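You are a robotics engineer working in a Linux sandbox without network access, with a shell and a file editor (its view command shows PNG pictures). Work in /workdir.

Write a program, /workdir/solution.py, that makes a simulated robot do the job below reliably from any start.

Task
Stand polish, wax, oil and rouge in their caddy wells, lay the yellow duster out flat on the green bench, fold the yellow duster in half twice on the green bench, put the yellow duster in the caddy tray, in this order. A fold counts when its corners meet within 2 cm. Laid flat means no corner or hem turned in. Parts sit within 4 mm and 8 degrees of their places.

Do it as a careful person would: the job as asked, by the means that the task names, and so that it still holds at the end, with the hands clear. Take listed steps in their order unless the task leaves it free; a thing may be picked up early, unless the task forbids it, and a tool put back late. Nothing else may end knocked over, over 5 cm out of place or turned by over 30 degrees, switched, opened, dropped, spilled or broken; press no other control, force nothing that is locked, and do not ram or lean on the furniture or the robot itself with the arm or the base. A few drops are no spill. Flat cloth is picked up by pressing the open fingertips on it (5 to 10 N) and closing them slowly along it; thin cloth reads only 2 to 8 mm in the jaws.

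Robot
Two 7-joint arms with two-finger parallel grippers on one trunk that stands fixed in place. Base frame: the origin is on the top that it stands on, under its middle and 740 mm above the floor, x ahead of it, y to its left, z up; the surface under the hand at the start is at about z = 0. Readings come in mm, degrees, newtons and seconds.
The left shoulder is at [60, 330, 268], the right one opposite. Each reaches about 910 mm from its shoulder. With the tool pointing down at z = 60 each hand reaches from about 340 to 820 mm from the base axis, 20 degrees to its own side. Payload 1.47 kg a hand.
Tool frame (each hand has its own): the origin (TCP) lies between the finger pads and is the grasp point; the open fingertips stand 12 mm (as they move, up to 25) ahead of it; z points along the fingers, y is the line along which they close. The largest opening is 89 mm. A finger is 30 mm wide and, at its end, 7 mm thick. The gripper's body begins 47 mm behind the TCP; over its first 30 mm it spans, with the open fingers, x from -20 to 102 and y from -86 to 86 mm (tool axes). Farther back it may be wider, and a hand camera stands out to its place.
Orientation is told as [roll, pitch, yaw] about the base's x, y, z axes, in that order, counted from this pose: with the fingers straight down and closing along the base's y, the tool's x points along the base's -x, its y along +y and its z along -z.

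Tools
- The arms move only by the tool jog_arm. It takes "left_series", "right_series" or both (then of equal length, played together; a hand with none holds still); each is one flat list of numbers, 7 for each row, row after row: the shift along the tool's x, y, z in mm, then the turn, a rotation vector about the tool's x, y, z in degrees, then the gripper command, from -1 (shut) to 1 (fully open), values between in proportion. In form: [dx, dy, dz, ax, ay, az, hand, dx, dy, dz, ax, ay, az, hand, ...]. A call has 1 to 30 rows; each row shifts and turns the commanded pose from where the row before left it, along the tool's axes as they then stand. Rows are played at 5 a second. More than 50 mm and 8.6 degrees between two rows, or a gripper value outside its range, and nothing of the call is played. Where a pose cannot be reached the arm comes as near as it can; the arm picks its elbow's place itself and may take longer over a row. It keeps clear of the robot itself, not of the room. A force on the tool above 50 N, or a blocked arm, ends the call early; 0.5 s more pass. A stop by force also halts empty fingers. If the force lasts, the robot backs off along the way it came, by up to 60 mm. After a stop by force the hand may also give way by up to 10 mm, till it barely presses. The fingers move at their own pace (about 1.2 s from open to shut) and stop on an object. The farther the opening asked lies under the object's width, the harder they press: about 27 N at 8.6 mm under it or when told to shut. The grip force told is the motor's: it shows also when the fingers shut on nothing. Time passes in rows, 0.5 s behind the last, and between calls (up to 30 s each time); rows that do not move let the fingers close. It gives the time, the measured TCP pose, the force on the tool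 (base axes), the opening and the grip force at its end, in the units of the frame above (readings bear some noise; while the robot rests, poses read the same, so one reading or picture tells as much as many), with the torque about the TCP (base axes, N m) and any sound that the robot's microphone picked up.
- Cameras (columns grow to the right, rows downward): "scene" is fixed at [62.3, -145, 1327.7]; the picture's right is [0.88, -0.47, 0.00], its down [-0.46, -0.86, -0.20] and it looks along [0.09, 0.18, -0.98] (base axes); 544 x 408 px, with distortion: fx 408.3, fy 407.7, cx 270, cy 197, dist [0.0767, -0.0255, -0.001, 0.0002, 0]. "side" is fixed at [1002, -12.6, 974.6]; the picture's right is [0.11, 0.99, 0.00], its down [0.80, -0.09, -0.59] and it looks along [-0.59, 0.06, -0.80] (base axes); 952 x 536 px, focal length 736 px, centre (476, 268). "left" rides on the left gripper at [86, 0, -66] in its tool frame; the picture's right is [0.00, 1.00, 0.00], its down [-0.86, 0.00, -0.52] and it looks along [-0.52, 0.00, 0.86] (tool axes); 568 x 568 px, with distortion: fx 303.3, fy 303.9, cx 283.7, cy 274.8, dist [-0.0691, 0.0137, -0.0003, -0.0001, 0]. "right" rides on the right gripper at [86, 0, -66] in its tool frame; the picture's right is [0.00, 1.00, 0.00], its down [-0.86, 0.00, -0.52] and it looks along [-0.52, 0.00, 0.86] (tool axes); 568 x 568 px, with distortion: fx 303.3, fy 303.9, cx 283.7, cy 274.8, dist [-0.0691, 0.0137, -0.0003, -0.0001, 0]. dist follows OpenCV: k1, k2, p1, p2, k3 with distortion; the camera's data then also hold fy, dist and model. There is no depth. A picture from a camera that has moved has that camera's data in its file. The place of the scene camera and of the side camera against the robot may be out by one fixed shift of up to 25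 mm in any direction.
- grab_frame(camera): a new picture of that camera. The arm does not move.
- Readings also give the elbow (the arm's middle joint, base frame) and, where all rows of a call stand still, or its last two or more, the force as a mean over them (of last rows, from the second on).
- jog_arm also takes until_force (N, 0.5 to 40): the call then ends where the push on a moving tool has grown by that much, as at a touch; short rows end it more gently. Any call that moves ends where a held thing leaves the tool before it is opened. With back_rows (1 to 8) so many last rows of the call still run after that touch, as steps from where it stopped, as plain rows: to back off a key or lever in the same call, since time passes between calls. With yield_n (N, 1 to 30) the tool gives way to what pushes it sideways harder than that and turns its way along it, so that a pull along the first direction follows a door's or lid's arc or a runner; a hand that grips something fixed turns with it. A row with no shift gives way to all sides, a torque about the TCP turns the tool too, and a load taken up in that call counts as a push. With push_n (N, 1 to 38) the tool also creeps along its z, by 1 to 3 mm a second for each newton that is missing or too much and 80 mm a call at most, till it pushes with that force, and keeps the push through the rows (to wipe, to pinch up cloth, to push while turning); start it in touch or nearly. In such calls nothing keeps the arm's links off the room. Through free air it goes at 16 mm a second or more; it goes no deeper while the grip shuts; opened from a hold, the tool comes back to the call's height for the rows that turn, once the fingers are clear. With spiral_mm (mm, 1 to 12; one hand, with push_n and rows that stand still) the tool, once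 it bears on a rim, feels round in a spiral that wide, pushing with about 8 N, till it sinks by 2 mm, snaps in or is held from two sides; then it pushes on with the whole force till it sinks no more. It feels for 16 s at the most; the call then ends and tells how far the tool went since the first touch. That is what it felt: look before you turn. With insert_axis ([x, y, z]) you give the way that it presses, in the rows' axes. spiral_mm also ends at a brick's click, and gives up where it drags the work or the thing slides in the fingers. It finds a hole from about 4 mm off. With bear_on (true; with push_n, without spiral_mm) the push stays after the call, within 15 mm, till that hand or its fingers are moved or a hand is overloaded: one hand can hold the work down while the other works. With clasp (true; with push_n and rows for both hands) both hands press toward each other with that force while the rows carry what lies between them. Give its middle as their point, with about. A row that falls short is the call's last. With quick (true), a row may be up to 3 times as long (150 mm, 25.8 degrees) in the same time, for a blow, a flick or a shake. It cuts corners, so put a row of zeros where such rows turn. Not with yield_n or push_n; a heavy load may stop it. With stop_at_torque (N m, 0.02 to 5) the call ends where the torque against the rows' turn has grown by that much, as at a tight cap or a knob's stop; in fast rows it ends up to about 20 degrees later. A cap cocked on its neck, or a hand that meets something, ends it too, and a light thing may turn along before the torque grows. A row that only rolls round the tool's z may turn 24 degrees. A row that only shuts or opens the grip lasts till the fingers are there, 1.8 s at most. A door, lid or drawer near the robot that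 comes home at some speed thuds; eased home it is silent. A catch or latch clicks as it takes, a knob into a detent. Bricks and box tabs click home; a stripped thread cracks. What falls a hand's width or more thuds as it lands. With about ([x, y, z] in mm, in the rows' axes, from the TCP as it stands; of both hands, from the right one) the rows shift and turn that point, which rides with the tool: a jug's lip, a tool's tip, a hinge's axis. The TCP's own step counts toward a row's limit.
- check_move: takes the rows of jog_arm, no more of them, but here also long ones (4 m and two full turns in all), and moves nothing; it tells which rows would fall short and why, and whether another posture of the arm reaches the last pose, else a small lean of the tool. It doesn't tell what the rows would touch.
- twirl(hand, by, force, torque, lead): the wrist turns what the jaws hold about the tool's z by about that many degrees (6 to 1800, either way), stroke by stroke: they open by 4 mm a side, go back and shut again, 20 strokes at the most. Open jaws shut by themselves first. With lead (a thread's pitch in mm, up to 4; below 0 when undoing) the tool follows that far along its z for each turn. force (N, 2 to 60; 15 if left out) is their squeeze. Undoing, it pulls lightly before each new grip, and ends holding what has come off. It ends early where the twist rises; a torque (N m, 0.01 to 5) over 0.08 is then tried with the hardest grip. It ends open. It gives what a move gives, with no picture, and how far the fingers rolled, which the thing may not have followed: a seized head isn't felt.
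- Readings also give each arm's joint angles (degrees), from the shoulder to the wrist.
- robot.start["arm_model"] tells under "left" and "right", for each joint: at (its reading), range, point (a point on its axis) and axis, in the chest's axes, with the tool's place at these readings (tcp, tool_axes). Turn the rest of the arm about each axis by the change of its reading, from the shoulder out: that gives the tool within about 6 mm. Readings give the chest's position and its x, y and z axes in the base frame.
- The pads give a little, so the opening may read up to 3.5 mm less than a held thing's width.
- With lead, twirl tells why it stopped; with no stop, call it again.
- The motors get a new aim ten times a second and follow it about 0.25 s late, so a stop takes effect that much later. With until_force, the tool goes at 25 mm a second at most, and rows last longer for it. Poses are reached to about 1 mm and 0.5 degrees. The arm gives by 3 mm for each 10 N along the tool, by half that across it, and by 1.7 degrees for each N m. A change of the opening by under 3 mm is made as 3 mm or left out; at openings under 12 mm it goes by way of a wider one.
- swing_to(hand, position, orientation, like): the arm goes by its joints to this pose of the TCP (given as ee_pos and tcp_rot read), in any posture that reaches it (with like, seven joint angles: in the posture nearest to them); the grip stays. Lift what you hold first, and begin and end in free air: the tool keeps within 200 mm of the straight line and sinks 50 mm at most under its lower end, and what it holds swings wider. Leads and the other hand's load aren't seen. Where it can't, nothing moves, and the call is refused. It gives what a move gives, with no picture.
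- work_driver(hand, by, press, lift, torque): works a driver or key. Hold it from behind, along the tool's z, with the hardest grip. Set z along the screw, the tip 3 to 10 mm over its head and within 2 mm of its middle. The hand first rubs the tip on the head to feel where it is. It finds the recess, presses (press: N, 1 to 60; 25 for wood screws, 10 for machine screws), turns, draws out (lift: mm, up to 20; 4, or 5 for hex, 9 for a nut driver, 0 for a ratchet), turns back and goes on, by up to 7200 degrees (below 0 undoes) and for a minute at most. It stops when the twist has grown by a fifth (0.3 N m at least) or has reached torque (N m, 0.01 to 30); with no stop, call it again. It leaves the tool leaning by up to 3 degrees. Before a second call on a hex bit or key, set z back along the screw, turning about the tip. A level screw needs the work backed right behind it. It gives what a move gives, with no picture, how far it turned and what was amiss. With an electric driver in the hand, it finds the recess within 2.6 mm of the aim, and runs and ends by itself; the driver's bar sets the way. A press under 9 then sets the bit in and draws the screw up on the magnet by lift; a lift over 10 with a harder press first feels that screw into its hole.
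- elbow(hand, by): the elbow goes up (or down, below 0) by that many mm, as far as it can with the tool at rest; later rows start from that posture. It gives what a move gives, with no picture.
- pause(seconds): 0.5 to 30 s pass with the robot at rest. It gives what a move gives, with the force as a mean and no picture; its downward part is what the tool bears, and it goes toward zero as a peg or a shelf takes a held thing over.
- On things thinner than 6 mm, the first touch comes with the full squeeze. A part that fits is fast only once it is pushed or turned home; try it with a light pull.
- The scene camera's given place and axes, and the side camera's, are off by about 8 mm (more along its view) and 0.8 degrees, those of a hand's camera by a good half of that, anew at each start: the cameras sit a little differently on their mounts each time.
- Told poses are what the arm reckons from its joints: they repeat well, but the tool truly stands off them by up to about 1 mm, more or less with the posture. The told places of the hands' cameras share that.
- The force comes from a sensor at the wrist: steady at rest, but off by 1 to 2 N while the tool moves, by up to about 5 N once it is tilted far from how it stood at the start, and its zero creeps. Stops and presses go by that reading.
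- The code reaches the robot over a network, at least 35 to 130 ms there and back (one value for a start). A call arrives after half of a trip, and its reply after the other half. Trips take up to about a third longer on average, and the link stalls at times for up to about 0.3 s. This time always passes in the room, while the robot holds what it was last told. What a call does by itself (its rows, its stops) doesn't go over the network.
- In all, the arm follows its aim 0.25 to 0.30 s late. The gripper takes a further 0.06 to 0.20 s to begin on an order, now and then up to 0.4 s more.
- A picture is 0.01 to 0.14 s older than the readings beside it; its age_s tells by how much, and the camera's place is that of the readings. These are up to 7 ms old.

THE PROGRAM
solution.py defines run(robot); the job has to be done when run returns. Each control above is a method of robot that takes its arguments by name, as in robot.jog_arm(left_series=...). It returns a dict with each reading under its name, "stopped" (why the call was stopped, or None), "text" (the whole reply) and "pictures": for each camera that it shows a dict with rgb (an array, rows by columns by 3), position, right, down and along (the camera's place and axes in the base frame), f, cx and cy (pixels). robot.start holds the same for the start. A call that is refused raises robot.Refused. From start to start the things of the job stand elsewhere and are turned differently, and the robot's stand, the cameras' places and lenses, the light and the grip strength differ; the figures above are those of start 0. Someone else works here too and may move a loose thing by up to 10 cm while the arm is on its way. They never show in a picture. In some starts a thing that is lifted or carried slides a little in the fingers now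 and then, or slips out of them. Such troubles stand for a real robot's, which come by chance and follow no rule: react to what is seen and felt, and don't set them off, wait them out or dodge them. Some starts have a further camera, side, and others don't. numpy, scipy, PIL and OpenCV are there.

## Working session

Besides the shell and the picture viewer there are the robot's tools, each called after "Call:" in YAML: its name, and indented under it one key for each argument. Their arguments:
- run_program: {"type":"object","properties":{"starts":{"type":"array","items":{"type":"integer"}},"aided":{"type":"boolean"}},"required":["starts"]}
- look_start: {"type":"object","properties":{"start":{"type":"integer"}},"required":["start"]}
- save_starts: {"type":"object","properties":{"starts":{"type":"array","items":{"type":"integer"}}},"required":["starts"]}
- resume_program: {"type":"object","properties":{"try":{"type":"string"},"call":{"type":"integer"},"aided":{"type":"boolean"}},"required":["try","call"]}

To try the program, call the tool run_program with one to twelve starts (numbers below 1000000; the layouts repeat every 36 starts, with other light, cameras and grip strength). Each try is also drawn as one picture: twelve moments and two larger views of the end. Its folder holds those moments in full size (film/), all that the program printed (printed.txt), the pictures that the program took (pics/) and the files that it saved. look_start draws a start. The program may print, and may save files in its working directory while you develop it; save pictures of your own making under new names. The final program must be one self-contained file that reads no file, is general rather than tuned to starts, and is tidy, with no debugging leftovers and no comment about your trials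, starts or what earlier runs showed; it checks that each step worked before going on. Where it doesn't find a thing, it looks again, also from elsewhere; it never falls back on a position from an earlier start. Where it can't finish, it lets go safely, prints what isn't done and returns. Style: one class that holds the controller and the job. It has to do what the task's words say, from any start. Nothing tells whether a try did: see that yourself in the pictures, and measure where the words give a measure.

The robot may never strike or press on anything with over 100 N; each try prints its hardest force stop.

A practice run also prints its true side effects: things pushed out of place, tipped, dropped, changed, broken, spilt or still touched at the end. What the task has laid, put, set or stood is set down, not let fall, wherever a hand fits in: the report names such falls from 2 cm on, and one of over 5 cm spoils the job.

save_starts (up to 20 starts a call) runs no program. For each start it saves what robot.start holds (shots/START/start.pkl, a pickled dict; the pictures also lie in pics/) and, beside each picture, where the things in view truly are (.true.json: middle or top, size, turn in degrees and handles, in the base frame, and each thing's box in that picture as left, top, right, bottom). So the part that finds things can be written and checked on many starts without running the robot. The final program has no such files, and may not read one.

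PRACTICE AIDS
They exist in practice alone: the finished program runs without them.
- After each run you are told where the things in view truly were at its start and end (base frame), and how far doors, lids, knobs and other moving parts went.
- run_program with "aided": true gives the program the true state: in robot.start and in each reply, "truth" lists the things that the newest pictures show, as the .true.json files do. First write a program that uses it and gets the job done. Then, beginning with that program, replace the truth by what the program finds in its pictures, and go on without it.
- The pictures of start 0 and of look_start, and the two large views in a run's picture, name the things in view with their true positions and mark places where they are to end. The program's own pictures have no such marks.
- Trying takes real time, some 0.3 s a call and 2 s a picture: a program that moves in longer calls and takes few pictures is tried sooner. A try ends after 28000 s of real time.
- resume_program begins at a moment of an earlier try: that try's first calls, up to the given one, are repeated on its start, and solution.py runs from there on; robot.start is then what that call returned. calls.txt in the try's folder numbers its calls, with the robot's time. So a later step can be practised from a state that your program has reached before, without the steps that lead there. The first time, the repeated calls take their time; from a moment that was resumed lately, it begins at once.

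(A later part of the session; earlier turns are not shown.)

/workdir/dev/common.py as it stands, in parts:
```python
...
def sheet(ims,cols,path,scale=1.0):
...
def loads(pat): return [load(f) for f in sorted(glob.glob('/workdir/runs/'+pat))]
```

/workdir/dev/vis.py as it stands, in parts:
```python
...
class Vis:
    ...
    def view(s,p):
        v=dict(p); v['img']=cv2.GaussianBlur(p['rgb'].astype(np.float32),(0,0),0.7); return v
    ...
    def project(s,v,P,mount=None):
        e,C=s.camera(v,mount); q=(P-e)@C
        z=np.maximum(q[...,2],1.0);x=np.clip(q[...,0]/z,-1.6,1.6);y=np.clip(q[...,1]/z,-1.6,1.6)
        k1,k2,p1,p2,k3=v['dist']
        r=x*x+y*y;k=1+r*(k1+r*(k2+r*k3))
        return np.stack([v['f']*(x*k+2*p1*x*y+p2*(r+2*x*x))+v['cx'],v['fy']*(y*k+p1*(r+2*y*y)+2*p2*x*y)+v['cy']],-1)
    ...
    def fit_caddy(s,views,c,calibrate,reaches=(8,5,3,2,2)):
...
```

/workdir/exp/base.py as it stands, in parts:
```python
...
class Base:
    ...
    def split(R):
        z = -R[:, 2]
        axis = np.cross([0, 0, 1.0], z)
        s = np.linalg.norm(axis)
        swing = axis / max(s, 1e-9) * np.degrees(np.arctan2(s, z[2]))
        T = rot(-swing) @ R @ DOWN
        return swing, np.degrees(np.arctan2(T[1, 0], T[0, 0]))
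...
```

View /workdir/viz/a.png

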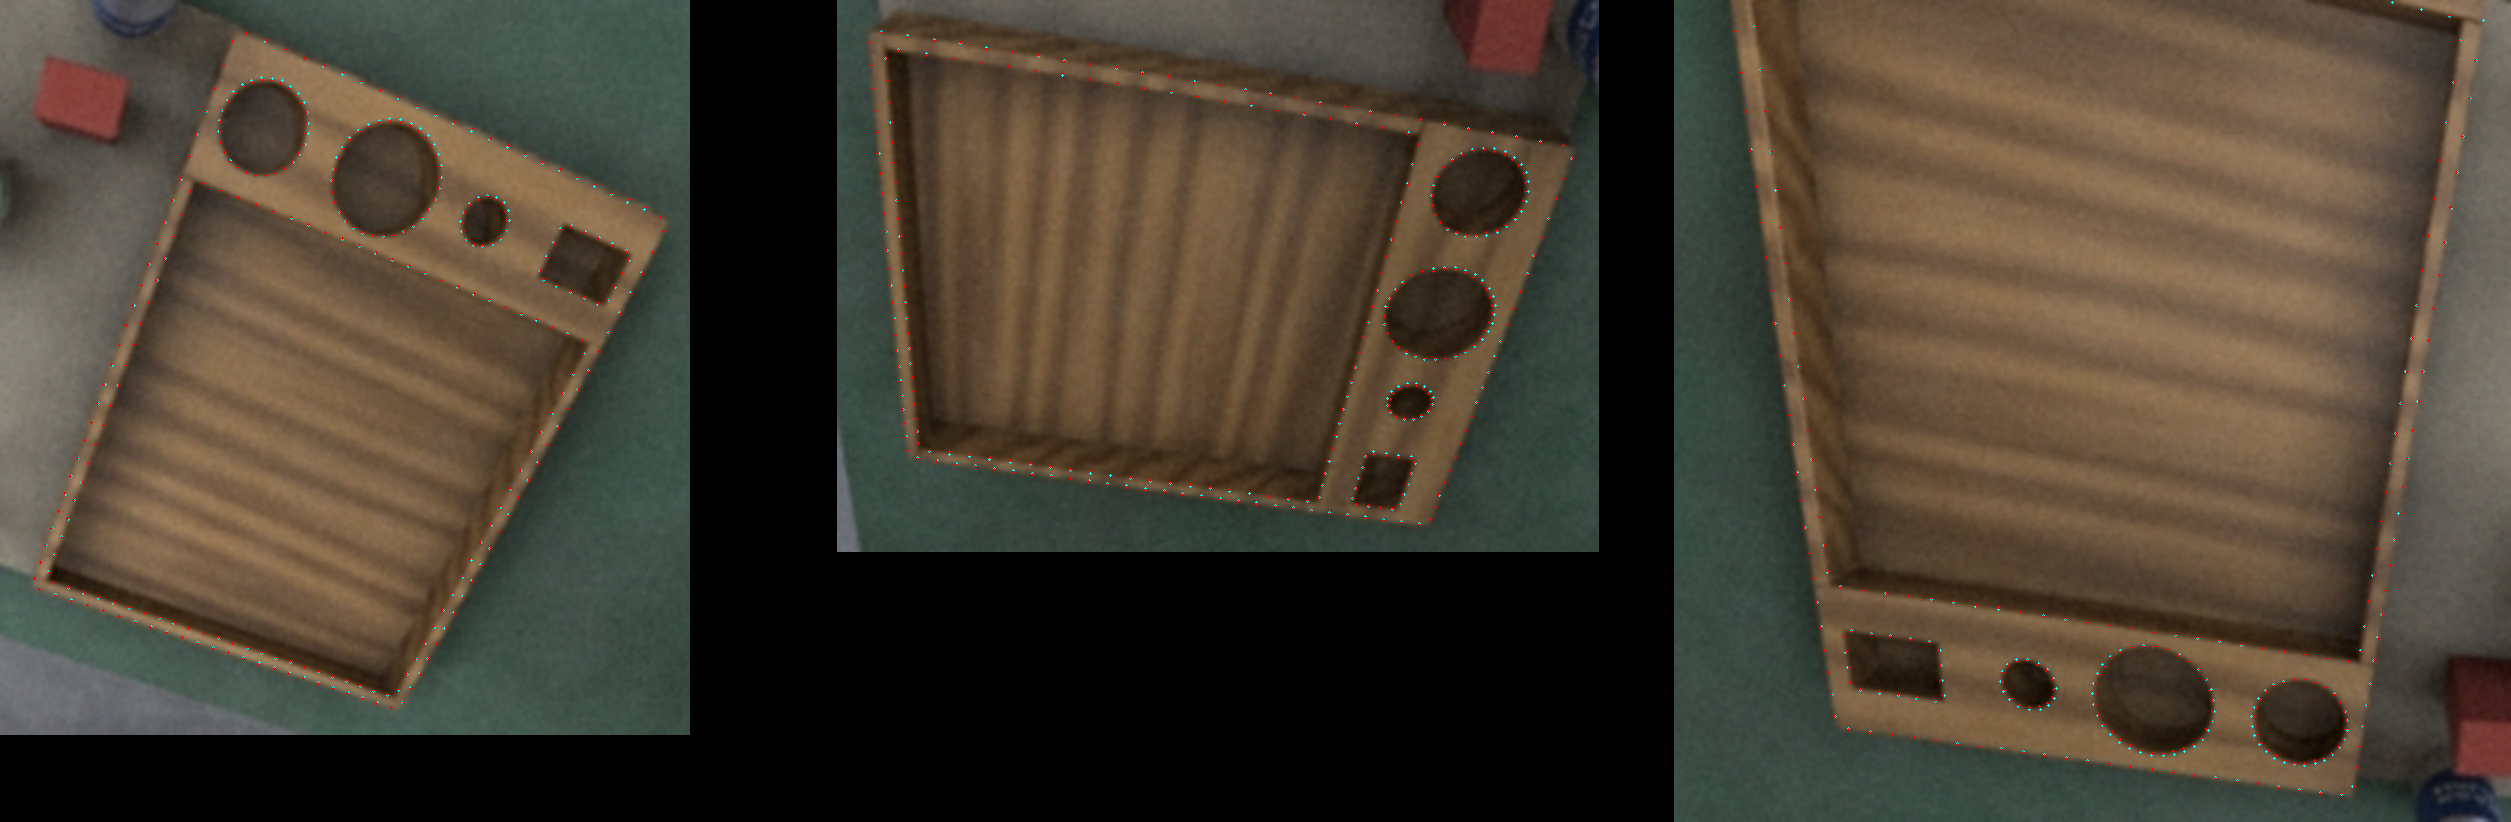

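```bash
cd /workdir/dev; sed -i 's/^GEO=.*/GEO=dict(u=-109.,v=[-85.,-23.,29.,84.],r=[20.,25.,11.],hw=[13.,19.],L=142.,W=112.,bar=-78.,wall=6.)/' vis.py; cat > t_cal2.py <<'E'
from common import *
import vis
np.set_printoptions(suppress=True,precision=2)
M={}
for run in sorted(glob.glob('/workdir/runs/005_*')):
    run=os.path.basename(run)
    D=[d for d in loads(run+'/p*.pkl')]
    k=[i for i,d in enumerate(D) if 'held' in d['tag']][0]
    for sel in [lambda d:d['tag'] in('s1','s2','s3'),lambda d:d['tag']!='s4']:
        V=vis.Vis(); vs=[V.view(d) for d in D[:k+1] if sel(d)]
        c=np.r_[vs[0]['T']['oak polishing caddy']['centre'][:2],0]
        c,m,q,r,w=V.fit_caddy(vs,c,True,(8,5,3,3,2,2))
        print(run,len(vs),c,m,round(q,2))
    M[run]=m
pickle.dump(M,open('mounts.pkl','wb'))
ims=[]
for d in loads('005_start0/p*held.pkl'): ims.append(d['rgb'][240:568,190:380])
for d in loads('005_start[347]/p*lying.pkl')[::2]+loads('005_start3/p*wax_near*.pkl')+loads('005_start0/p*oil_near2.pkl'):
    V.mount=M[d['file'].split('/')[3]]
    t=[t for n,t in d['T'].items() if d['tag'].split('_')[0] in n and 'centre' in t and 'caddy' not in n and 'board' not in n][0]
    u,v=V.project(V.view(d),np.array(t['centre'])).astype(int)
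    ims.append(cv2.resize(d['rgb'][max(v-82,0):v+82,max(u-60,0):u+60],None,fx=2,fy=2,interpolation=cv2.INTER_CUBIC))
sheet(ims,6,'../viz/a.png',1.35)
E
python3 t_cal2.py
```

```text
005_start0 3 [401.09 349.97  -0.8 ] [ 0.24 -0.95  6.74 -0.37 -0.09  0.79] 0.92
005_start0 6 [400.41 350.42  -0.23] [-1.22 -0.49  7.09 -0.33  0.22  0.4 ] 0.6
005_start1 3 [399.88 350.81  -0.19] [-4.04  3.83  4.6  -0.13 -0.05  0.46] 0.93
005_start1 8 [399.88 350.77  -0.1 ] [-3.67  3.86  4.97 -0.1  -0.09  0.37] 0.7
005_start19 3 [397.88 350.82   0.57] [-4.99 -0.47 -0.44 -0.1  -0.15 -0.93] 0.93
005_start19 8 [399.34 350.7   -0.13] [-4.45 -0.78 -0.1  -0.09 -0.44 -0.32] 0.73
005_start29 3 [399.61 351.75  -0.02] [ 2.83  2.85 -3.46  0.02  0.16 -0.13] 0.94
005_start29 8 [399.87 351.69  -0.11] [ 2.35  2.97 -3.28  0.05  0.17  0.  ] 0.71
005_start3 3 [400.9  350.49   0.12] [ 5.65 -5.29 -3.95 -0.39  0.74 -0.54] 0.94
005_start3 8 [401.25 350.48  -0.  ] [ 4.85 -5.9  -3.76 -0.46  0.76 -0.39] 0.69
005_start34 3 [400.46 349.47   0.23] [ 5.16  0.79  3.14 -0.38  0.15 -0.77] 0.93
005_start34 8 [401.22 349.46  -0.12] [ 4.58  0.5   2.99 -0.42  0.08 -0.4 ] 0.67
005_start4 3 [398.27 301.52   0.35] [ 0.89 -3.53  1.89 -0.41  0.02 -0.08] 0.94
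005_start4 6 [398.89 301.29  -0.04] [ 2.16 -3.76  2.26 -0.41 -0.26  0.23] 0.74
005_start7 3 [400.45 351.83  -0.34] [ 2.84  7.42  0.3  -0.1  -0.01  0.23] 0.93
005_start7 8 [399.98 351.91  -0.09] [ 2.34  7.87  0.7  -0.02  0.12  0.02] 0.69
```

View /workdir/viz/a.png

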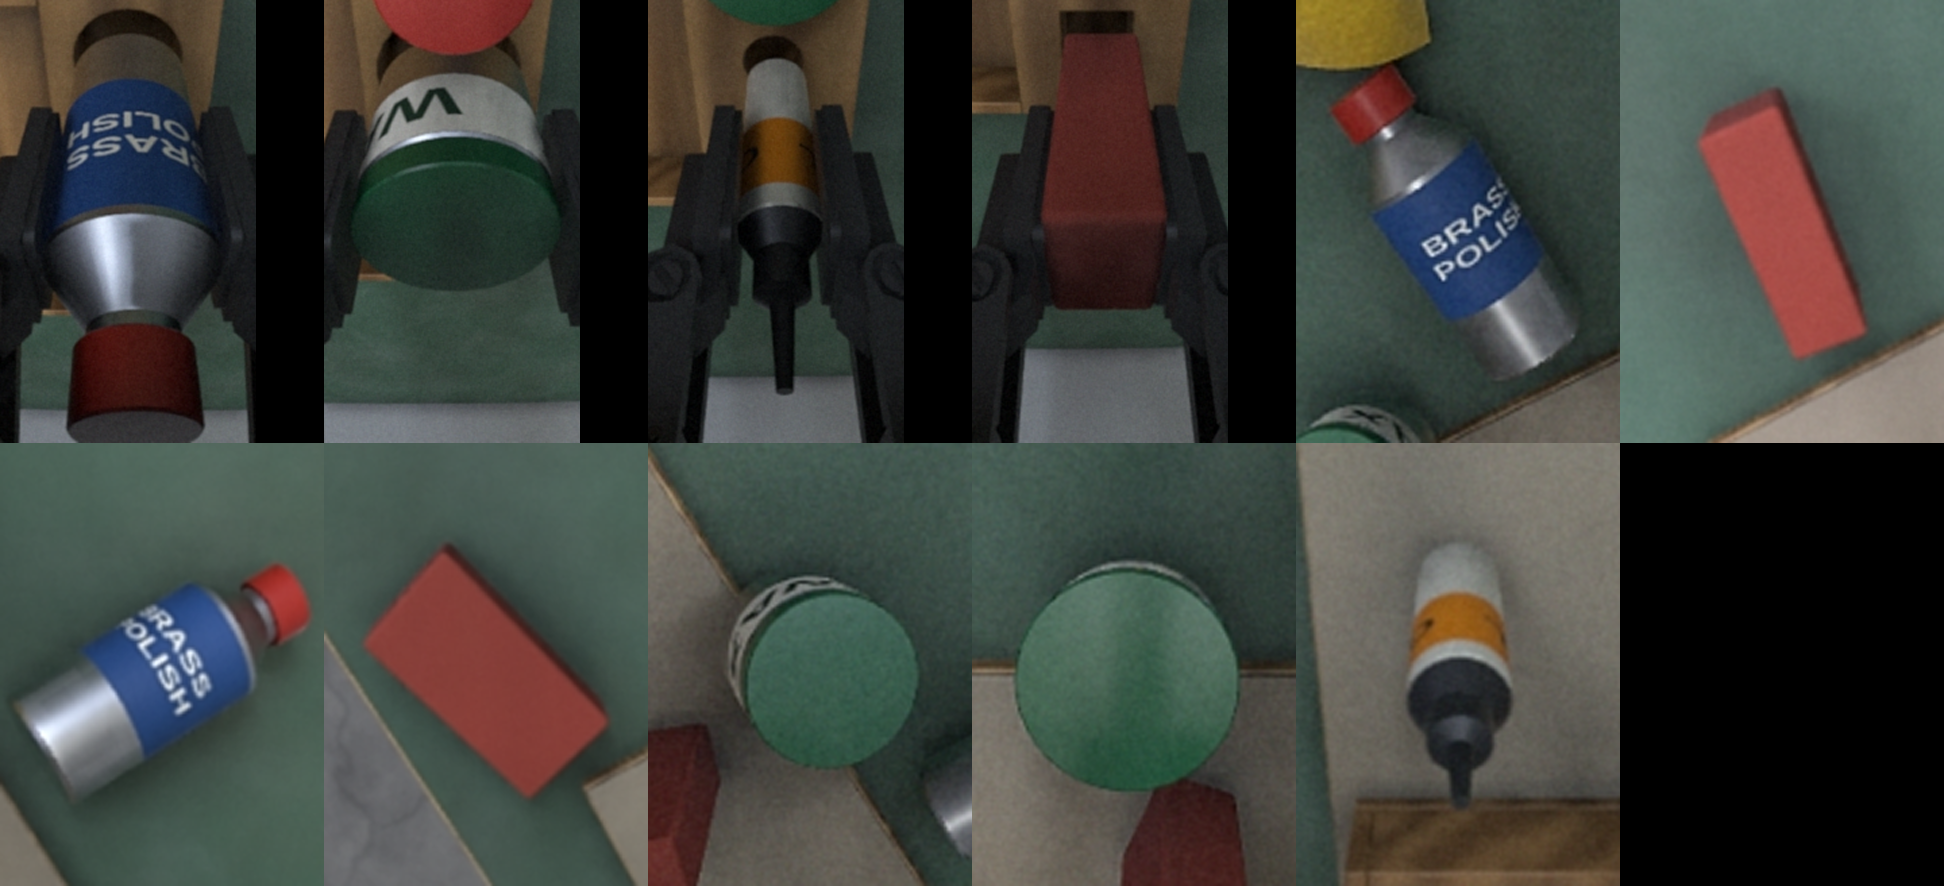

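```bash
cd /workdir; ls; ls runs; cat exp/base.py; cat exp/e2.py
```

```text
dev
exp
pics
runs
shots
solution.py
start0
viz
003_start0
004_start0
004_start15
004_start2
004_start5
005_start0
005_start1
005_start19
005_start29
005_start3
005_start34
005_start4
005_start7
import numpy as np, cv2, time, pickle
from scipy.spatial.transform import Rotation

HANDS = ("left", "right")
DOWN = np.diag([-1.0, 1.0, -1.0])
SHOULDER = {"left": np.array([60.0, 330.0]), "right": np.array([60.0, -330.0])}
FULL = 88.7

def rot(v):
    return Rotation.from_rotvec(np.asarray(v, float), degrees=True).as_matrix()

def tool(yaw=0.0, pitch=0.0, roll=0.0):
    """pitch>0 swings the fingers toward the camera side (camera then looks more straight down)."""
    return rot([0, 0, yaw]) @ rot([0, pitch, 0]) @ rot([roll, 0, 0]) @ DOWN

class Base:
    def __init__(self, robot):
        self.robot = robot
        self.now = dict(robot.start)
        self.grip = {h: FULL if robot.start[h + "_opening"] > 80 else (0 if robot.start[h + "_opening"] < 10 else robot.start[h + "_opening"]) for h in HANDS}
        self.n = 0
        self.t0 = time.time()
    def call(self, name, **kw):
        r = getattr(self.robot, name)(**kw)
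        self.n += 1
        self.now.update(r)
        return r
    def log(self, *a):
        print("[%d %.0fs %.0fr]" % (self.n, self.now["t"], time.time() - self.t0), *a, file=open("log.txt", "a"))
    def pos(self, h): return np.array(self.now[h + "_ee_pos"], float)
    def ori(self, h): return Rotation.from_euler("xyz", self.now[h + "_tcp_rot"], degrees=True).as_matrix() @ DOWN
    def force(self, h): return np.array(self.now[h + "_wrist_force"], float)
    @staticmethod
    def split(R):
        z = -R[:, 2]
        axis = np.cross([0, 0, 1.0], z)
        s = np.linalg.norm(axis)
        swing = axis / max(s, 1e-9) * np.degrees(np.arctan2(s, z[2]))
        T = rot(-swing) @ R @ DOWN
        return swing, np.degrees(np.arctan2(T[1, 0], T[0, 0]))
    @staticmethod
    def azimuth(h, p, R):
        w = p - 247 * R[:, 2]
        d = w[:2] - SHOULDER[h]
        return np.degrees(np.arctan2(d[1], d[0]))
    def leg(self, h, p0, R0, p1, R1, j7, free):
        s0, y0 = self.split(R0); s1, y1 = self.split(R1)
        sign = 1 if h == "left" else -1
        daz = self.azimuth(h, p1, R1) - self.azimuth(h, p0, R0)
        dy = (y1 - y0 + 180) % 360 - 180
        if free and abs(dy) > 5:
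            dy = min((dy, dy - 360, dy + 360), key=lambda d: max(abs(j7 + sign * (d - daz)) - 170, 0) * 10 + abs(d))
        f = lambda u: (p0 + u * (p1 - p0), rot(s0 + u * (s1 - s0)) @ rot([0, 0, y0 + u * dy]) @ DOWN)
        ang = np.hypot(dy, np.linalg.norm(s1 - s0)) * 1.0
        return f, np.linalg.norm(p1 - p0), ang, j7 + sign * (dy - daz)
    def rows(self, paths, step=45.0, turn=8.0, free=True):
        """paths: {hand: [(pos|None, R|None, grip|None[, rows]), ...]}"""
        cur = {h: [self.pos(h), self.ori(h), self.grip[h], self.now[h + "_joint angles"][6]] for h in paths}
        out = {h: [] for h in paths}
        for k in range(max(len(v) for v in paths.values())):
            legs, n = {}, 1
            for h, path in paths.items():
                w = tuple(path[k]) + (None,) * 3 if k < len(path) else (None,) * 4
                p0, R0, g0, j7 = cur[h]
                p1 = p0 if w[0] is None else np.asarray(w[0], float)
                R1 = R0 if w[1] is None else w[1]
                g1 = g0 if w[2] is None else w[2]
                f, d, a, j7 = self.leg(h, p0, R0, p1, R1, j7, free)
                n = max(n, int(np.ceil(d / step - 1e-6)), int(np.ceil(a / turn - 1e-6)), w[3] or 1)
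                legs[h] = (f, g0 if w[3] else g1, g1)
                cur[h] = [p1, R1, g1, j7]
            for h, (f, g0, g1) in legs.items():
                for i in range(n):
                    (pa, Ra), (pb, Rb) = f(i / n), f((i + 1) / n)
                    g = g0 + (g1 - g0) * (i + 1) / n
                    out[h].append([*(Ra.T @ (pb - pa)), *Rotation.from_matrix(Ra.T @ Rb).as_rotvec(degrees=True), float(np.clip(2 * g / FULL - 1, -1, 1))])
        return out, {h: c[2] for h, c in cur.items()}
    def move(self, paths, step=45.0, turn=8.0, free=True, **kw):
        out, grips = self.rows(paths, step, turn, free)
        self.grip.update(grips)
        n = len(next(iter(out.values())))
        for i in range(0, n, 30):
            r = self.call("jog_arm", **{h + "_series": [float(x) for row in v[i:i + 30] for x in row] for h, v in out.items()}, **kw)
            if r["stopped"]:
                if "until_force" not in kw: self.log("STOPPED", r["stopped"])
                break
        else:
            for h, path in paths.items():
                ps = [w[0] for w in path if w[0] is not None]
                if ps and np.linalg.norm(self.pos(h) - ps[-1]) > 4: self.log("SHORT", h, self.pos(h), np.round(ps[-1]), self.now[h + "_joint angles"])
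        return r
    def go(self, h, p=None, R=None, g=None, **kw):
        return self.move({h: [(p, R, g)]}, **kw)
    def snap(self, cam, tag=""):
        r = self.call("grab_frame", camera=cam)
        p = dict(r["pictures"][cam])
        d = dict(p); d.update(tag=tag, cam=cam, truth=r.get("truth"), n=self.n, now={k: v for k, v in self.now.items() if k.startswith(("left", "right"))})
        d["rgb"] = cv2.imencode(".png", p["rgb"][..., ::-1])[1].tobytes()
        pickle.dump(d, open("p%03d_%s_%s.pkl" % (self.n, cam, tag), "wb"))
        return p
    def tr(self, name):
        for t in self.now.get("truth") or []:
            if name in t["name"]: return t
    def corners(self):
        return np.array(self.tr("duster")["own_corners"])
    def info(self, tag=""):
        t = self.tr("duster")
        c = np.array(t["own_corners"]) if t else None
        self.log(tag, t and (np.round(c).astype(int).tolist(), "top", t["top_z"], "open", t["lies_open"]), "jaws", [self.now[h + "_opening"] for h in HANDS], "F", [self.now[h + "_wrist_force"] for h in HANDS])
    @staticmethod
    def cam_pose(eye, target, yaw):
        """tool pose that puts the camera at eye, looking at target; yaw: heading of picture-down."""
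        eye = np.asarray(eye, float)
        a = np.asarray(target, float) - eye; a /= np.linalg.norm(a)
        r = np.array([-np.sin(np.radians(yaw)), np.cos(np.radians(yaw)), 0]); r -= a * (r @ a); r /= np.linalg.norm(r)
        d = np.cross(a, r)
        C = np.array([[0, 1, 0], [-0.978, 0, -0.208], [-0.208, 0, 0.978]]).T
        R = np.column_stack([r, d, a]) @ C.T
        R = Rotation.from_matrix(R).as_matrix()
        return eye - R @ [86, 0, -66], R
    @staticmethod
    def tipz(g):
        return 25 - 13 * (g / FULL) ** 2.6
    def pinch(self, pts, g=40, push=7, z0=None, nclose=8):
        """pts: {hand: (xy, R)}"""
        self.move({h: [([*xy, 110], R, g), ([*xy, z0 or 45], None, None)] for h, (xy, R) in pts.items()})
        for h, (xy, R) in pts.items():
            self.go(h, [*xy, 15], until_force=4, step=5)
            self.log("touch", h, self.pos(h), self.force(h))
        for h, (xy, R) in pts.items():
            self.move({h: [(None, None, None, 2), (None, None, 0, nclose), (None, None, None, 3)]}, push_n=push)
            self.log("pinched", h, self.pos(h), self.force(h), self.now[h + "_opening"], self.now[h + "_finger_force"])
def run(robot):
    b = Base(robot)
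    T = {t["name"]: t for t in robot.start["truth"]}
    b.move({"left": [b.cam_pose([340, 210, 500], [370, 210, 0], 20)], "right": [([330, -300, 330], tool(-90), None)]})
    b.snap("left", "s1")
    b.go("left", *b.cam_pose([400, 110, 400], [390, 240, 0], 100)); b.snap("left", "s2")
    b.go("left", *b.cam_pose([470, 260, 400], [380, 230, 0], 190)); b.snap("left", "s3")
    cad = np.array(T["oak polishing caddy"]["centre"][:2])
    b.go("left", *b.cam_pose([cad[0] - 70, cad[1] - 20, 250], [cad[0] - 80, cad[1], 41], 150)); b.snap("left", "s4")
    items = [("brass polish bottle", -85, 55, 38, 90), ("wax tin", -23, 46, 48, 90), ("small oil bottle", 29, 55, 20, 90), ("red rouge bar", 84, 58, 24, 90)]
    for name, v, gh, w, pyaw in items:
        t = b.tr(name) or T[name]
        c = np.array(t["centre"]); key = name.split()[-2] if "wax" not in name else "wax"
        if t["tilt"] > 45:
            for yaw in (60, 150):
                e = c[:2] - 70 * np.array([np.cos(np.radians(yaw)), np.sin(np.radians(yaw))])
                b.go("left", *b.cam_pose([max(e[0], 260), min(e[1], 160), 270], c, yaw)); b.snap("left", key + "_lying")
            continue
        others = [np.array((b.tr(n) or T[n])["centre"][:2]) for n, *_ in items if n != name]
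        yaws = np.arange(60, 240, 10.0) if key != "rouge" else np.array([(t["yaw"] - 60) % 180 + 60])
        def room(y):
            d = np.array([-np.sin(np.radians(y)), np.cos(np.radians(y))])
            return min(70, min(np.linalg.norm(c[:2] + s * (w / 2 + 15) * d - o) for s in (-1, 1) for o in others)) - abs(y - 90) * 0.01
        yaw = max(yaws, key=room)
        b.go("left", [c[0], c[1], 190], tool(yaw + 60), FULL); b.snap("left", key + "_near1")
        b.go("left", [c[0], c[1], 140], tool(yaw)); b.snap("left", key + "_near2")
        foot = c[2] - t["size"][2] / 2
        b.move({"left": [(None, None, w + 24, 2), ([c[0], c[1], foot + gh], None, None), (None, None, w - 8, 4), (None, None, None, 2)]}, step=25)
        b.log(key, "grip", b.now["left_opening"], b.now["left_finger_force"], b.pos("left"))
        wx, wy = cad[0] - 110, cad[1] + v
        b.move({"left": [([c[0], c[1], gh + 125], None, None), ([wx, wy, gh + 125], tool(pyaw + 180 * (key == "polish" and 0)), None), ([wx, wy, gh + 41 + 12], None, None)]})
        b.snap("left", key + "_held"); b.log(key, "held", b.tr(name), b.pos("left"), b.now["left_joint angles"], b.now["left_elbow"])
        r = b.go("left", [wx, wy, gh + 8], until_force=4, step=5)
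        b.log(key, "down", b.pos("left"), "foot", b.pos("left")[2] - gh, b.force("left"), r["stopped"])
        if b.pos("left")[2] - gh > 37:
            r = b.move({"left": [(None, None, None, 3)]}, push_n=8, spiral_mm=4)
            b.log(key, "spiral", b.pos("left"), "foot", b.pos("left")[2] - gh, b.force("left"), r["stopped"], r["text"].split("\n")[-2:])
        p = b.pos("left")
        b.move({"left": [(None, None, w + 16, 3), ([p[0], p[1], 170], None, None)]})
        b.snap("left", key + "_placed"); b.log(key, "placed", b.tr(name))
```

```bash
cd /workdir; cat dev/common.py; cat dev/vis.py; cat exp/e1.py; cat dev/pk.py; cat dev/pics.py
```

```text
import pickle, json, glob, os, numpy as np, cv2
from PIL import Image
def start(i): return pickle.load(open(f'/workdir/shots/{i}/start.pkl','rb'))
def truth(i):
    T={}
    for f in glob.glob(f'/workdir/shots/{i}/pics/*.true.json'):
        for t in json.load(open(f))['things']: T[t['name']]=t
    return T
def sheet(ims,cols,path,scale=1.0):
    ims=[cv2.resize(i,None,fx=scale,fy=scale,interpolation=cv2.INTER_AREA if scale<1 else cv2.INTER_CUBIC) for i in ims]
    h=max(i.shape[0] for i in ims); w=max(i.shape[1] for i in ims)
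    rows=(len(ims)+cols-1)//cols
    S=np.zeros((rows*h,cols*w,3),np.uint8)
    for k,i in enumerate(ims):
        if i.ndim==2: i=np.dstack([i]*3)
        S[k//cols*h:k//cols*h+i.shape[0],k%cols*w:k%cols*w+i.shape[1]]=i
    Image.fromarray(S).save(path)
from scipy.spatial.transform import Rotation
DOWN=np.diag([-1.,1,-1])
def rot(v): return Rotation.from_rotvec(np.asarray(v,float),degrees=True).as_matrix()
def project(p,P):
    C=np.array([p['right'],p['down'],p['along']]); q=(P-p['position'])@C.T
    x=q[...,0]/q[...,2];y=q[...,1]/q[...,2]
    d=p.get('dist'); 
    if d is None: d=[0]*5
    r=x*x+y*y;k=1+r*(d[0]+r*(d[1]+r*d[4]))
    u=x*k+2*d[2]*x*y+d[3]*(r+2*x*x);v=y*k+d[2]*(r+2*y*y)+2*d[3]*x*y
    return np.stack([p['f']*u+p['cx'],p.get('fy',p['f'])*v+p['cy']],-1)
def ortho(p,x0,x1,y0,y1,z,res=1.0):
    X,Y=np.meshgrid(np.arange(x0,x1,res),np.arange(y0,y1,res),indexing='ij')
    uv=project(p,np.stack([X,Y,X*0+z],-1)).astype(np.float32)
    return cv2.remap(p['rgb'],uv[...,0],uv[...,1],cv2.INTER_CUBIC)
def load(f):
    d=pickle.load(open(f,'rb')); d['rgb']=cv2.imdecode(np.frombuffer(d['rgb'],np.uint8),1)[...,::-1].copy(); d['file']=f
    d['T']={t['name']:t for t in d['truth'] or []}
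    return d
def loads(pat): return [load(f) for f in sorted(glob.glob('/workdir/runs/'+pat))]
import numpy as np, cv2
from scipy.spatial.transform import Rotation
def rot(v): return Rotation.from_rotvec(np.asarray(v,float),degrees=True).as_matrix()
CADDY_TOP=41.0
GEO=dict(u=-109.,v=[-85.,-23.,29.,84.],r=[20.,25.,11.],hw=[13.,19.],L=142.,W=112.,bar=-78.,wall=6.)
class Vis:
    def __init__(s): s.mount=np.zeros(6)
    def view(s,p):
        v=dict(p); v['img']=cv2.GaussianBlur(p['rgb'].astype(np.float32),(0,0),0.7); return v
    def camera(s,v,mount=None):
        m=s.mount if mount is None else mount
        C=np.column_stack([v['right'],v['down'],v['along']])
        return v['position']+C@m[:3], C@rot(m[3:])
    def project(s,v,P,mount=None):
        e,C=s.camera(v,mount); q=(P-e)@C
        z=np.maximum(q[...,2],1.0);x=np.clip(q[...,0]/z,-1.6,1.6);y=np.clip(q[...,1]/z,-1.6,1.6)
        k1,k2,p1,p2,k3=v['dist']
        r=x*x+y*y;k=1+r*(k1+r*(k2+r*k3))
        return np.stack([v['f']*(x*k+2*p1*x*y+p2*(r+2*x*x))+v['cx'],v['fy']*(y*k+p1*(r+2*y*y)+2*p2*x*y)+v['cy']],-1)
    def sample(s,img,uv):
        uv=uv.astype(np.float32)
        return cv2.remap(img,uv[...,0],uv[...,1],cv2.INTER_LINEAR)
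    def plan(s,v,x0,x1,y0,y1,z,res):
        X,Y=np.meshgrid(np.arange(x0,x1,res),np.arange(y0,y1,res),indexing='ij')
        return s.sample(v['img'],s.project(v,np.stack([X,Y,X*0+z],-1)))
    @staticmethod
    def caddy_edges(G=GEO):
        """points and unit normals (toward the top face)"""
        P,N=[],[]
        def line(a,b,n):
            a,b=np.array(a,float),np.array(b,float)
            k=int(round(np.linalg.norm(b-a)/8/2))*2 if False else NS.pop(0)
            for t in (np.arange(k)+0.5)/k: P.append(a+t*(b-a));N.append(n)
        NS=[24,24,28,28,24,24,20,20,5,5,4,4]
        L,W,b,w=G['L'],G['W'],G['bar'],G['wall']
        line((-L,-W),(-L,W),(1,0));line((L,-W),(L,W),(-1,0));line((-L,-W),(L,-W),(0,1));line((-L,W),(L,W),(0,-1))
        line((b,w-W),(b,W-w),(-1,0));line((L-w,w-W),(L-w,W-w),(1,0));line((b,w-W),(L-w,w-W),(0,-1));line((b,W-w),(L-w,W-w),(0,1))
        u=G['u'];a,c=G['hw'];v=G['v'][3]
        line((u-a,v-c),(u-a,v+c),(-1,0));line((u+a,v-c),(u+a,v+c),(1,0));line((u-a,v-c),(u+a,v-c),(0,-1));line((u-a,v+c),(u+a,v+c),(0,1))
        for v,r,k in zip(G['v'],G['r'],(28,32,16)):
            for t in np.arange(k)*2*np.pi/k:
                n=np.array([np.cos(t),np.sin(t)]);P.append([u,v]+r*n);N.append(n)
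        return np.array(P),np.array(N,float)
    @staticmethod
    def on_caddy(c,P,z=CADDY_TOP):
        P=np.asarray(P,float)
        xy=P@rot([0,0,c[2]])[:2,:2].T+c[:2]
        return np.concatenate([xy,np.full(xy.shape[:-1]+(1,),z)],-1)
    def seek(s,v,uv,n,reach,quality):
        t=np.arange(-reach-1,reach+1.01,0.5)
        col=s.sample(v['img'],uv[:,None]+t[None,:,None]*n[:,None])
        q=quality(col[:,4:],col[:,:-4]);t=t[2:-2]
        k=np.clip(np.argmax(q*(1-0.4*(t/reach)**2),1),1,len(t)-2);i=np.arange(len(k))
        a,b,c=q[i,k-1],q[i,k],q[i,k+1]
        off=t[k]+0.25*np.clip((a-c)/np.minimum(a-2*b+c,-1e-6),-2,2)
        h,w=v['img'].shape[:2]
        ok=(uv[:,0]>reach+2)&(uv[:,0]<w-reach-3)&(uv[:,1]>reach+2)&(uv[:,1]<h-reach-3)
        return uv+off[:,None]*n,np.maximum(b,0)*ok
    @staticmethod
    def settle(res,x,w,prior,mean,scale):
        for _ in range(3):
            r=res(x)
            J=np.column_stack([(res(x+0.05*e)-r)/0.05 for e in np.eye(len(x))])
            W=w/(1+(r/scale)**2)**2
            x=x-np.linalg.solve(J.T@(W[:,None]*J)+np.diag(prior**-2.0),J.T@(W*r)+(x-mean)/prior**2)
        return x,res(x)
    def fit_caddy(s,views,c,calibrate,reaches=(8,5,3,2,2)):
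        P,N=s.caddy_edges()
        x=np.r_[c,s.mount];mean=np.r_[c,np.zeros(6) if calibrate else s.mount]
        prior=np.r_[100,100,30,[8,8,8,1.2,1.2,1.2] if calibrate else [1e-3]*6]
        for reach in reaches:
            obs=[]
            for v in views:
                uv=s.project(v,s.on_caddy(x,P),x[3:])
                d=s.project(v,s.on_caddy(x,P+N@[[0,1],[-1,0]]),x[3:])-uv
                n=d@[[0,1],[-1,0]];n/=np.linalg.norm(n,axis=1)[:,None]+1e-9
                n*=np.sign(np.sum(n*(s.project(v,s.on_caddy(x,P+N),x[3:])-uv),1))[:,None]
                at,q=s.seek(v,uv,n,reach,lambda i,o:(i-o)@[1,0.3,-0.7]/(i[...,0].max(1,keepdims=True)+20)*(i[...,0]>1.15*i[...,2]))
                obs.append((at,n,np.clip(q/0.1,0,1)**2))
            res=lambda x:np.concatenate([np.sum((s.project(v,s.on_caddy(x,P),x[3:])-at)*n,1) for v,(at,n,_) in zip(views,obs)])
            w=np.concatenate([o[2] for o in obs])
            x,r=s.settle(res,x,w,prior,mean,reach*0.5)
        s.obs=obs
        return x[:3],x[3:],np.sum(w*(np.abs(r)<0.8))/len(w),r,w
def run(robot):
    b = Base(robot)
    b.info("start")
    c = b.corners()
    t = b.tr("duster")
    xy = np.array(t["centre"][:2])
    pl, Rl = b.cam_pose([400, 280, 330], [380, -130, 230], -90)
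    b.go("left", [420, 300, 330], tool(0))
    b.pinch({"right": (xy, tool(-90))}, g=50, z0=70)
    b.go("right", [380, -150, 420], step=30)
    b.snap("side"); b.info("hung")
    b.move({"right": [([520, -20, 420], None, None), ([520, -20, 300], None, None), ([250, -200, 40], None, None)]}, step=25)
    b.snap("side"); b.info("dragged")
    b.move({"right": [(None, None, 60, 4), ([250, -200, 150], None, None), b.cam_pose([380, -130, 450], [380, -130, 0], -90)]})
    b.snap("right"); b.snap("side"); b.info("laid")
    for k in range(2):
        c = b.corners(); cen = np.array(b.tr("duster")["centre"])
        i = np.argmax(c[:, :2] @ [0.83, 0.55])
        d = cen[:2] - c[i, :2]; d /= np.linalg.norm(d)
        yaw = np.degrees(np.arctan2(d[1], d[0])) + 90
        yaw = (yaw + 230) % 180 - 230
        b.pinch({"right": (c[i, :2] + 22 * d, tool(yaw))}, g=36)
        b.snap("right"); b.info("pinch")
        p = b.pos("right")
        b.move({"right": [([p[0] - 30, p[1] - 20, 150], None, None), ([420, -100, 480], None, None)]}, step=30)
        b.snap("side"); b.snap("right"); b.info("hung")
        b.move({"right": [([520, -20, 480], None, None), ([520, -20, 420], None, None), ([230, -200, 40], None, None)]}, step=25)
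        b.snap("side"); b.info("dragged")
        b.move({"right": [(None, None, 60, 4), ([230, -200, 150], None, None), b.cam_pose([380, -130, 450], [380, -130, 0], -90)]})
        b.snap("right"); b.snap("side"); b.info("laid")
import sys
sys.path.insert(0,'/workdir/dev')
from common import *
out,cols,sc=sys.argv[1],int(sys.argv[2]),float(sys.argv[3])
ims=[]
for p in sys.argv[4:]:
    for d in loads(p+'.pkl'):
        im=d['rgb'];f=d['file']
        if im.shape[1]==952: im=im[:,192:760]
        im=np.ascontiguousarray(im)
        cv2.putText(im,f.split('/')[3].replace('_start','s')+' '+os.path.basename(f)[1:-4],(5,25),0,0.8,(255,60,60),2); ims.append(im)
sheet(ims,cols,'/workdir/viz/'+out+'.png',sc); print(len(ims))
import sys,glob,os
sys.path.insert(0,'/workdir/dev')
from common import *
# usage: pics.py out cols scale pattern...
out,cols,sc=sys.argv[1],int(sys.argv[2]),float(sys.argv[3])
ims=[]
for p in sys.argv[4:]:
    for f in sorted(glob.glob('/workdir/runs/'+p)):
        if not f.endswith('.png') or '/000_' in f: continue
        im=np.array(Image.open(f).convert('RGB'))
        if im.shape[1]==952: im=im[:,192:760]
        im=np.ascontiguousarray(im)
        cv2.putText(im,f.split('/')[3].replace('start','s')+' '+os.path.basename(f)[:-4],(5,25),0,0.8,(255,60,60),2); ims.append(im)
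sheet(ims,cols,'/workdir/viz/'+out+'.png',sc); print(len(ims))
```

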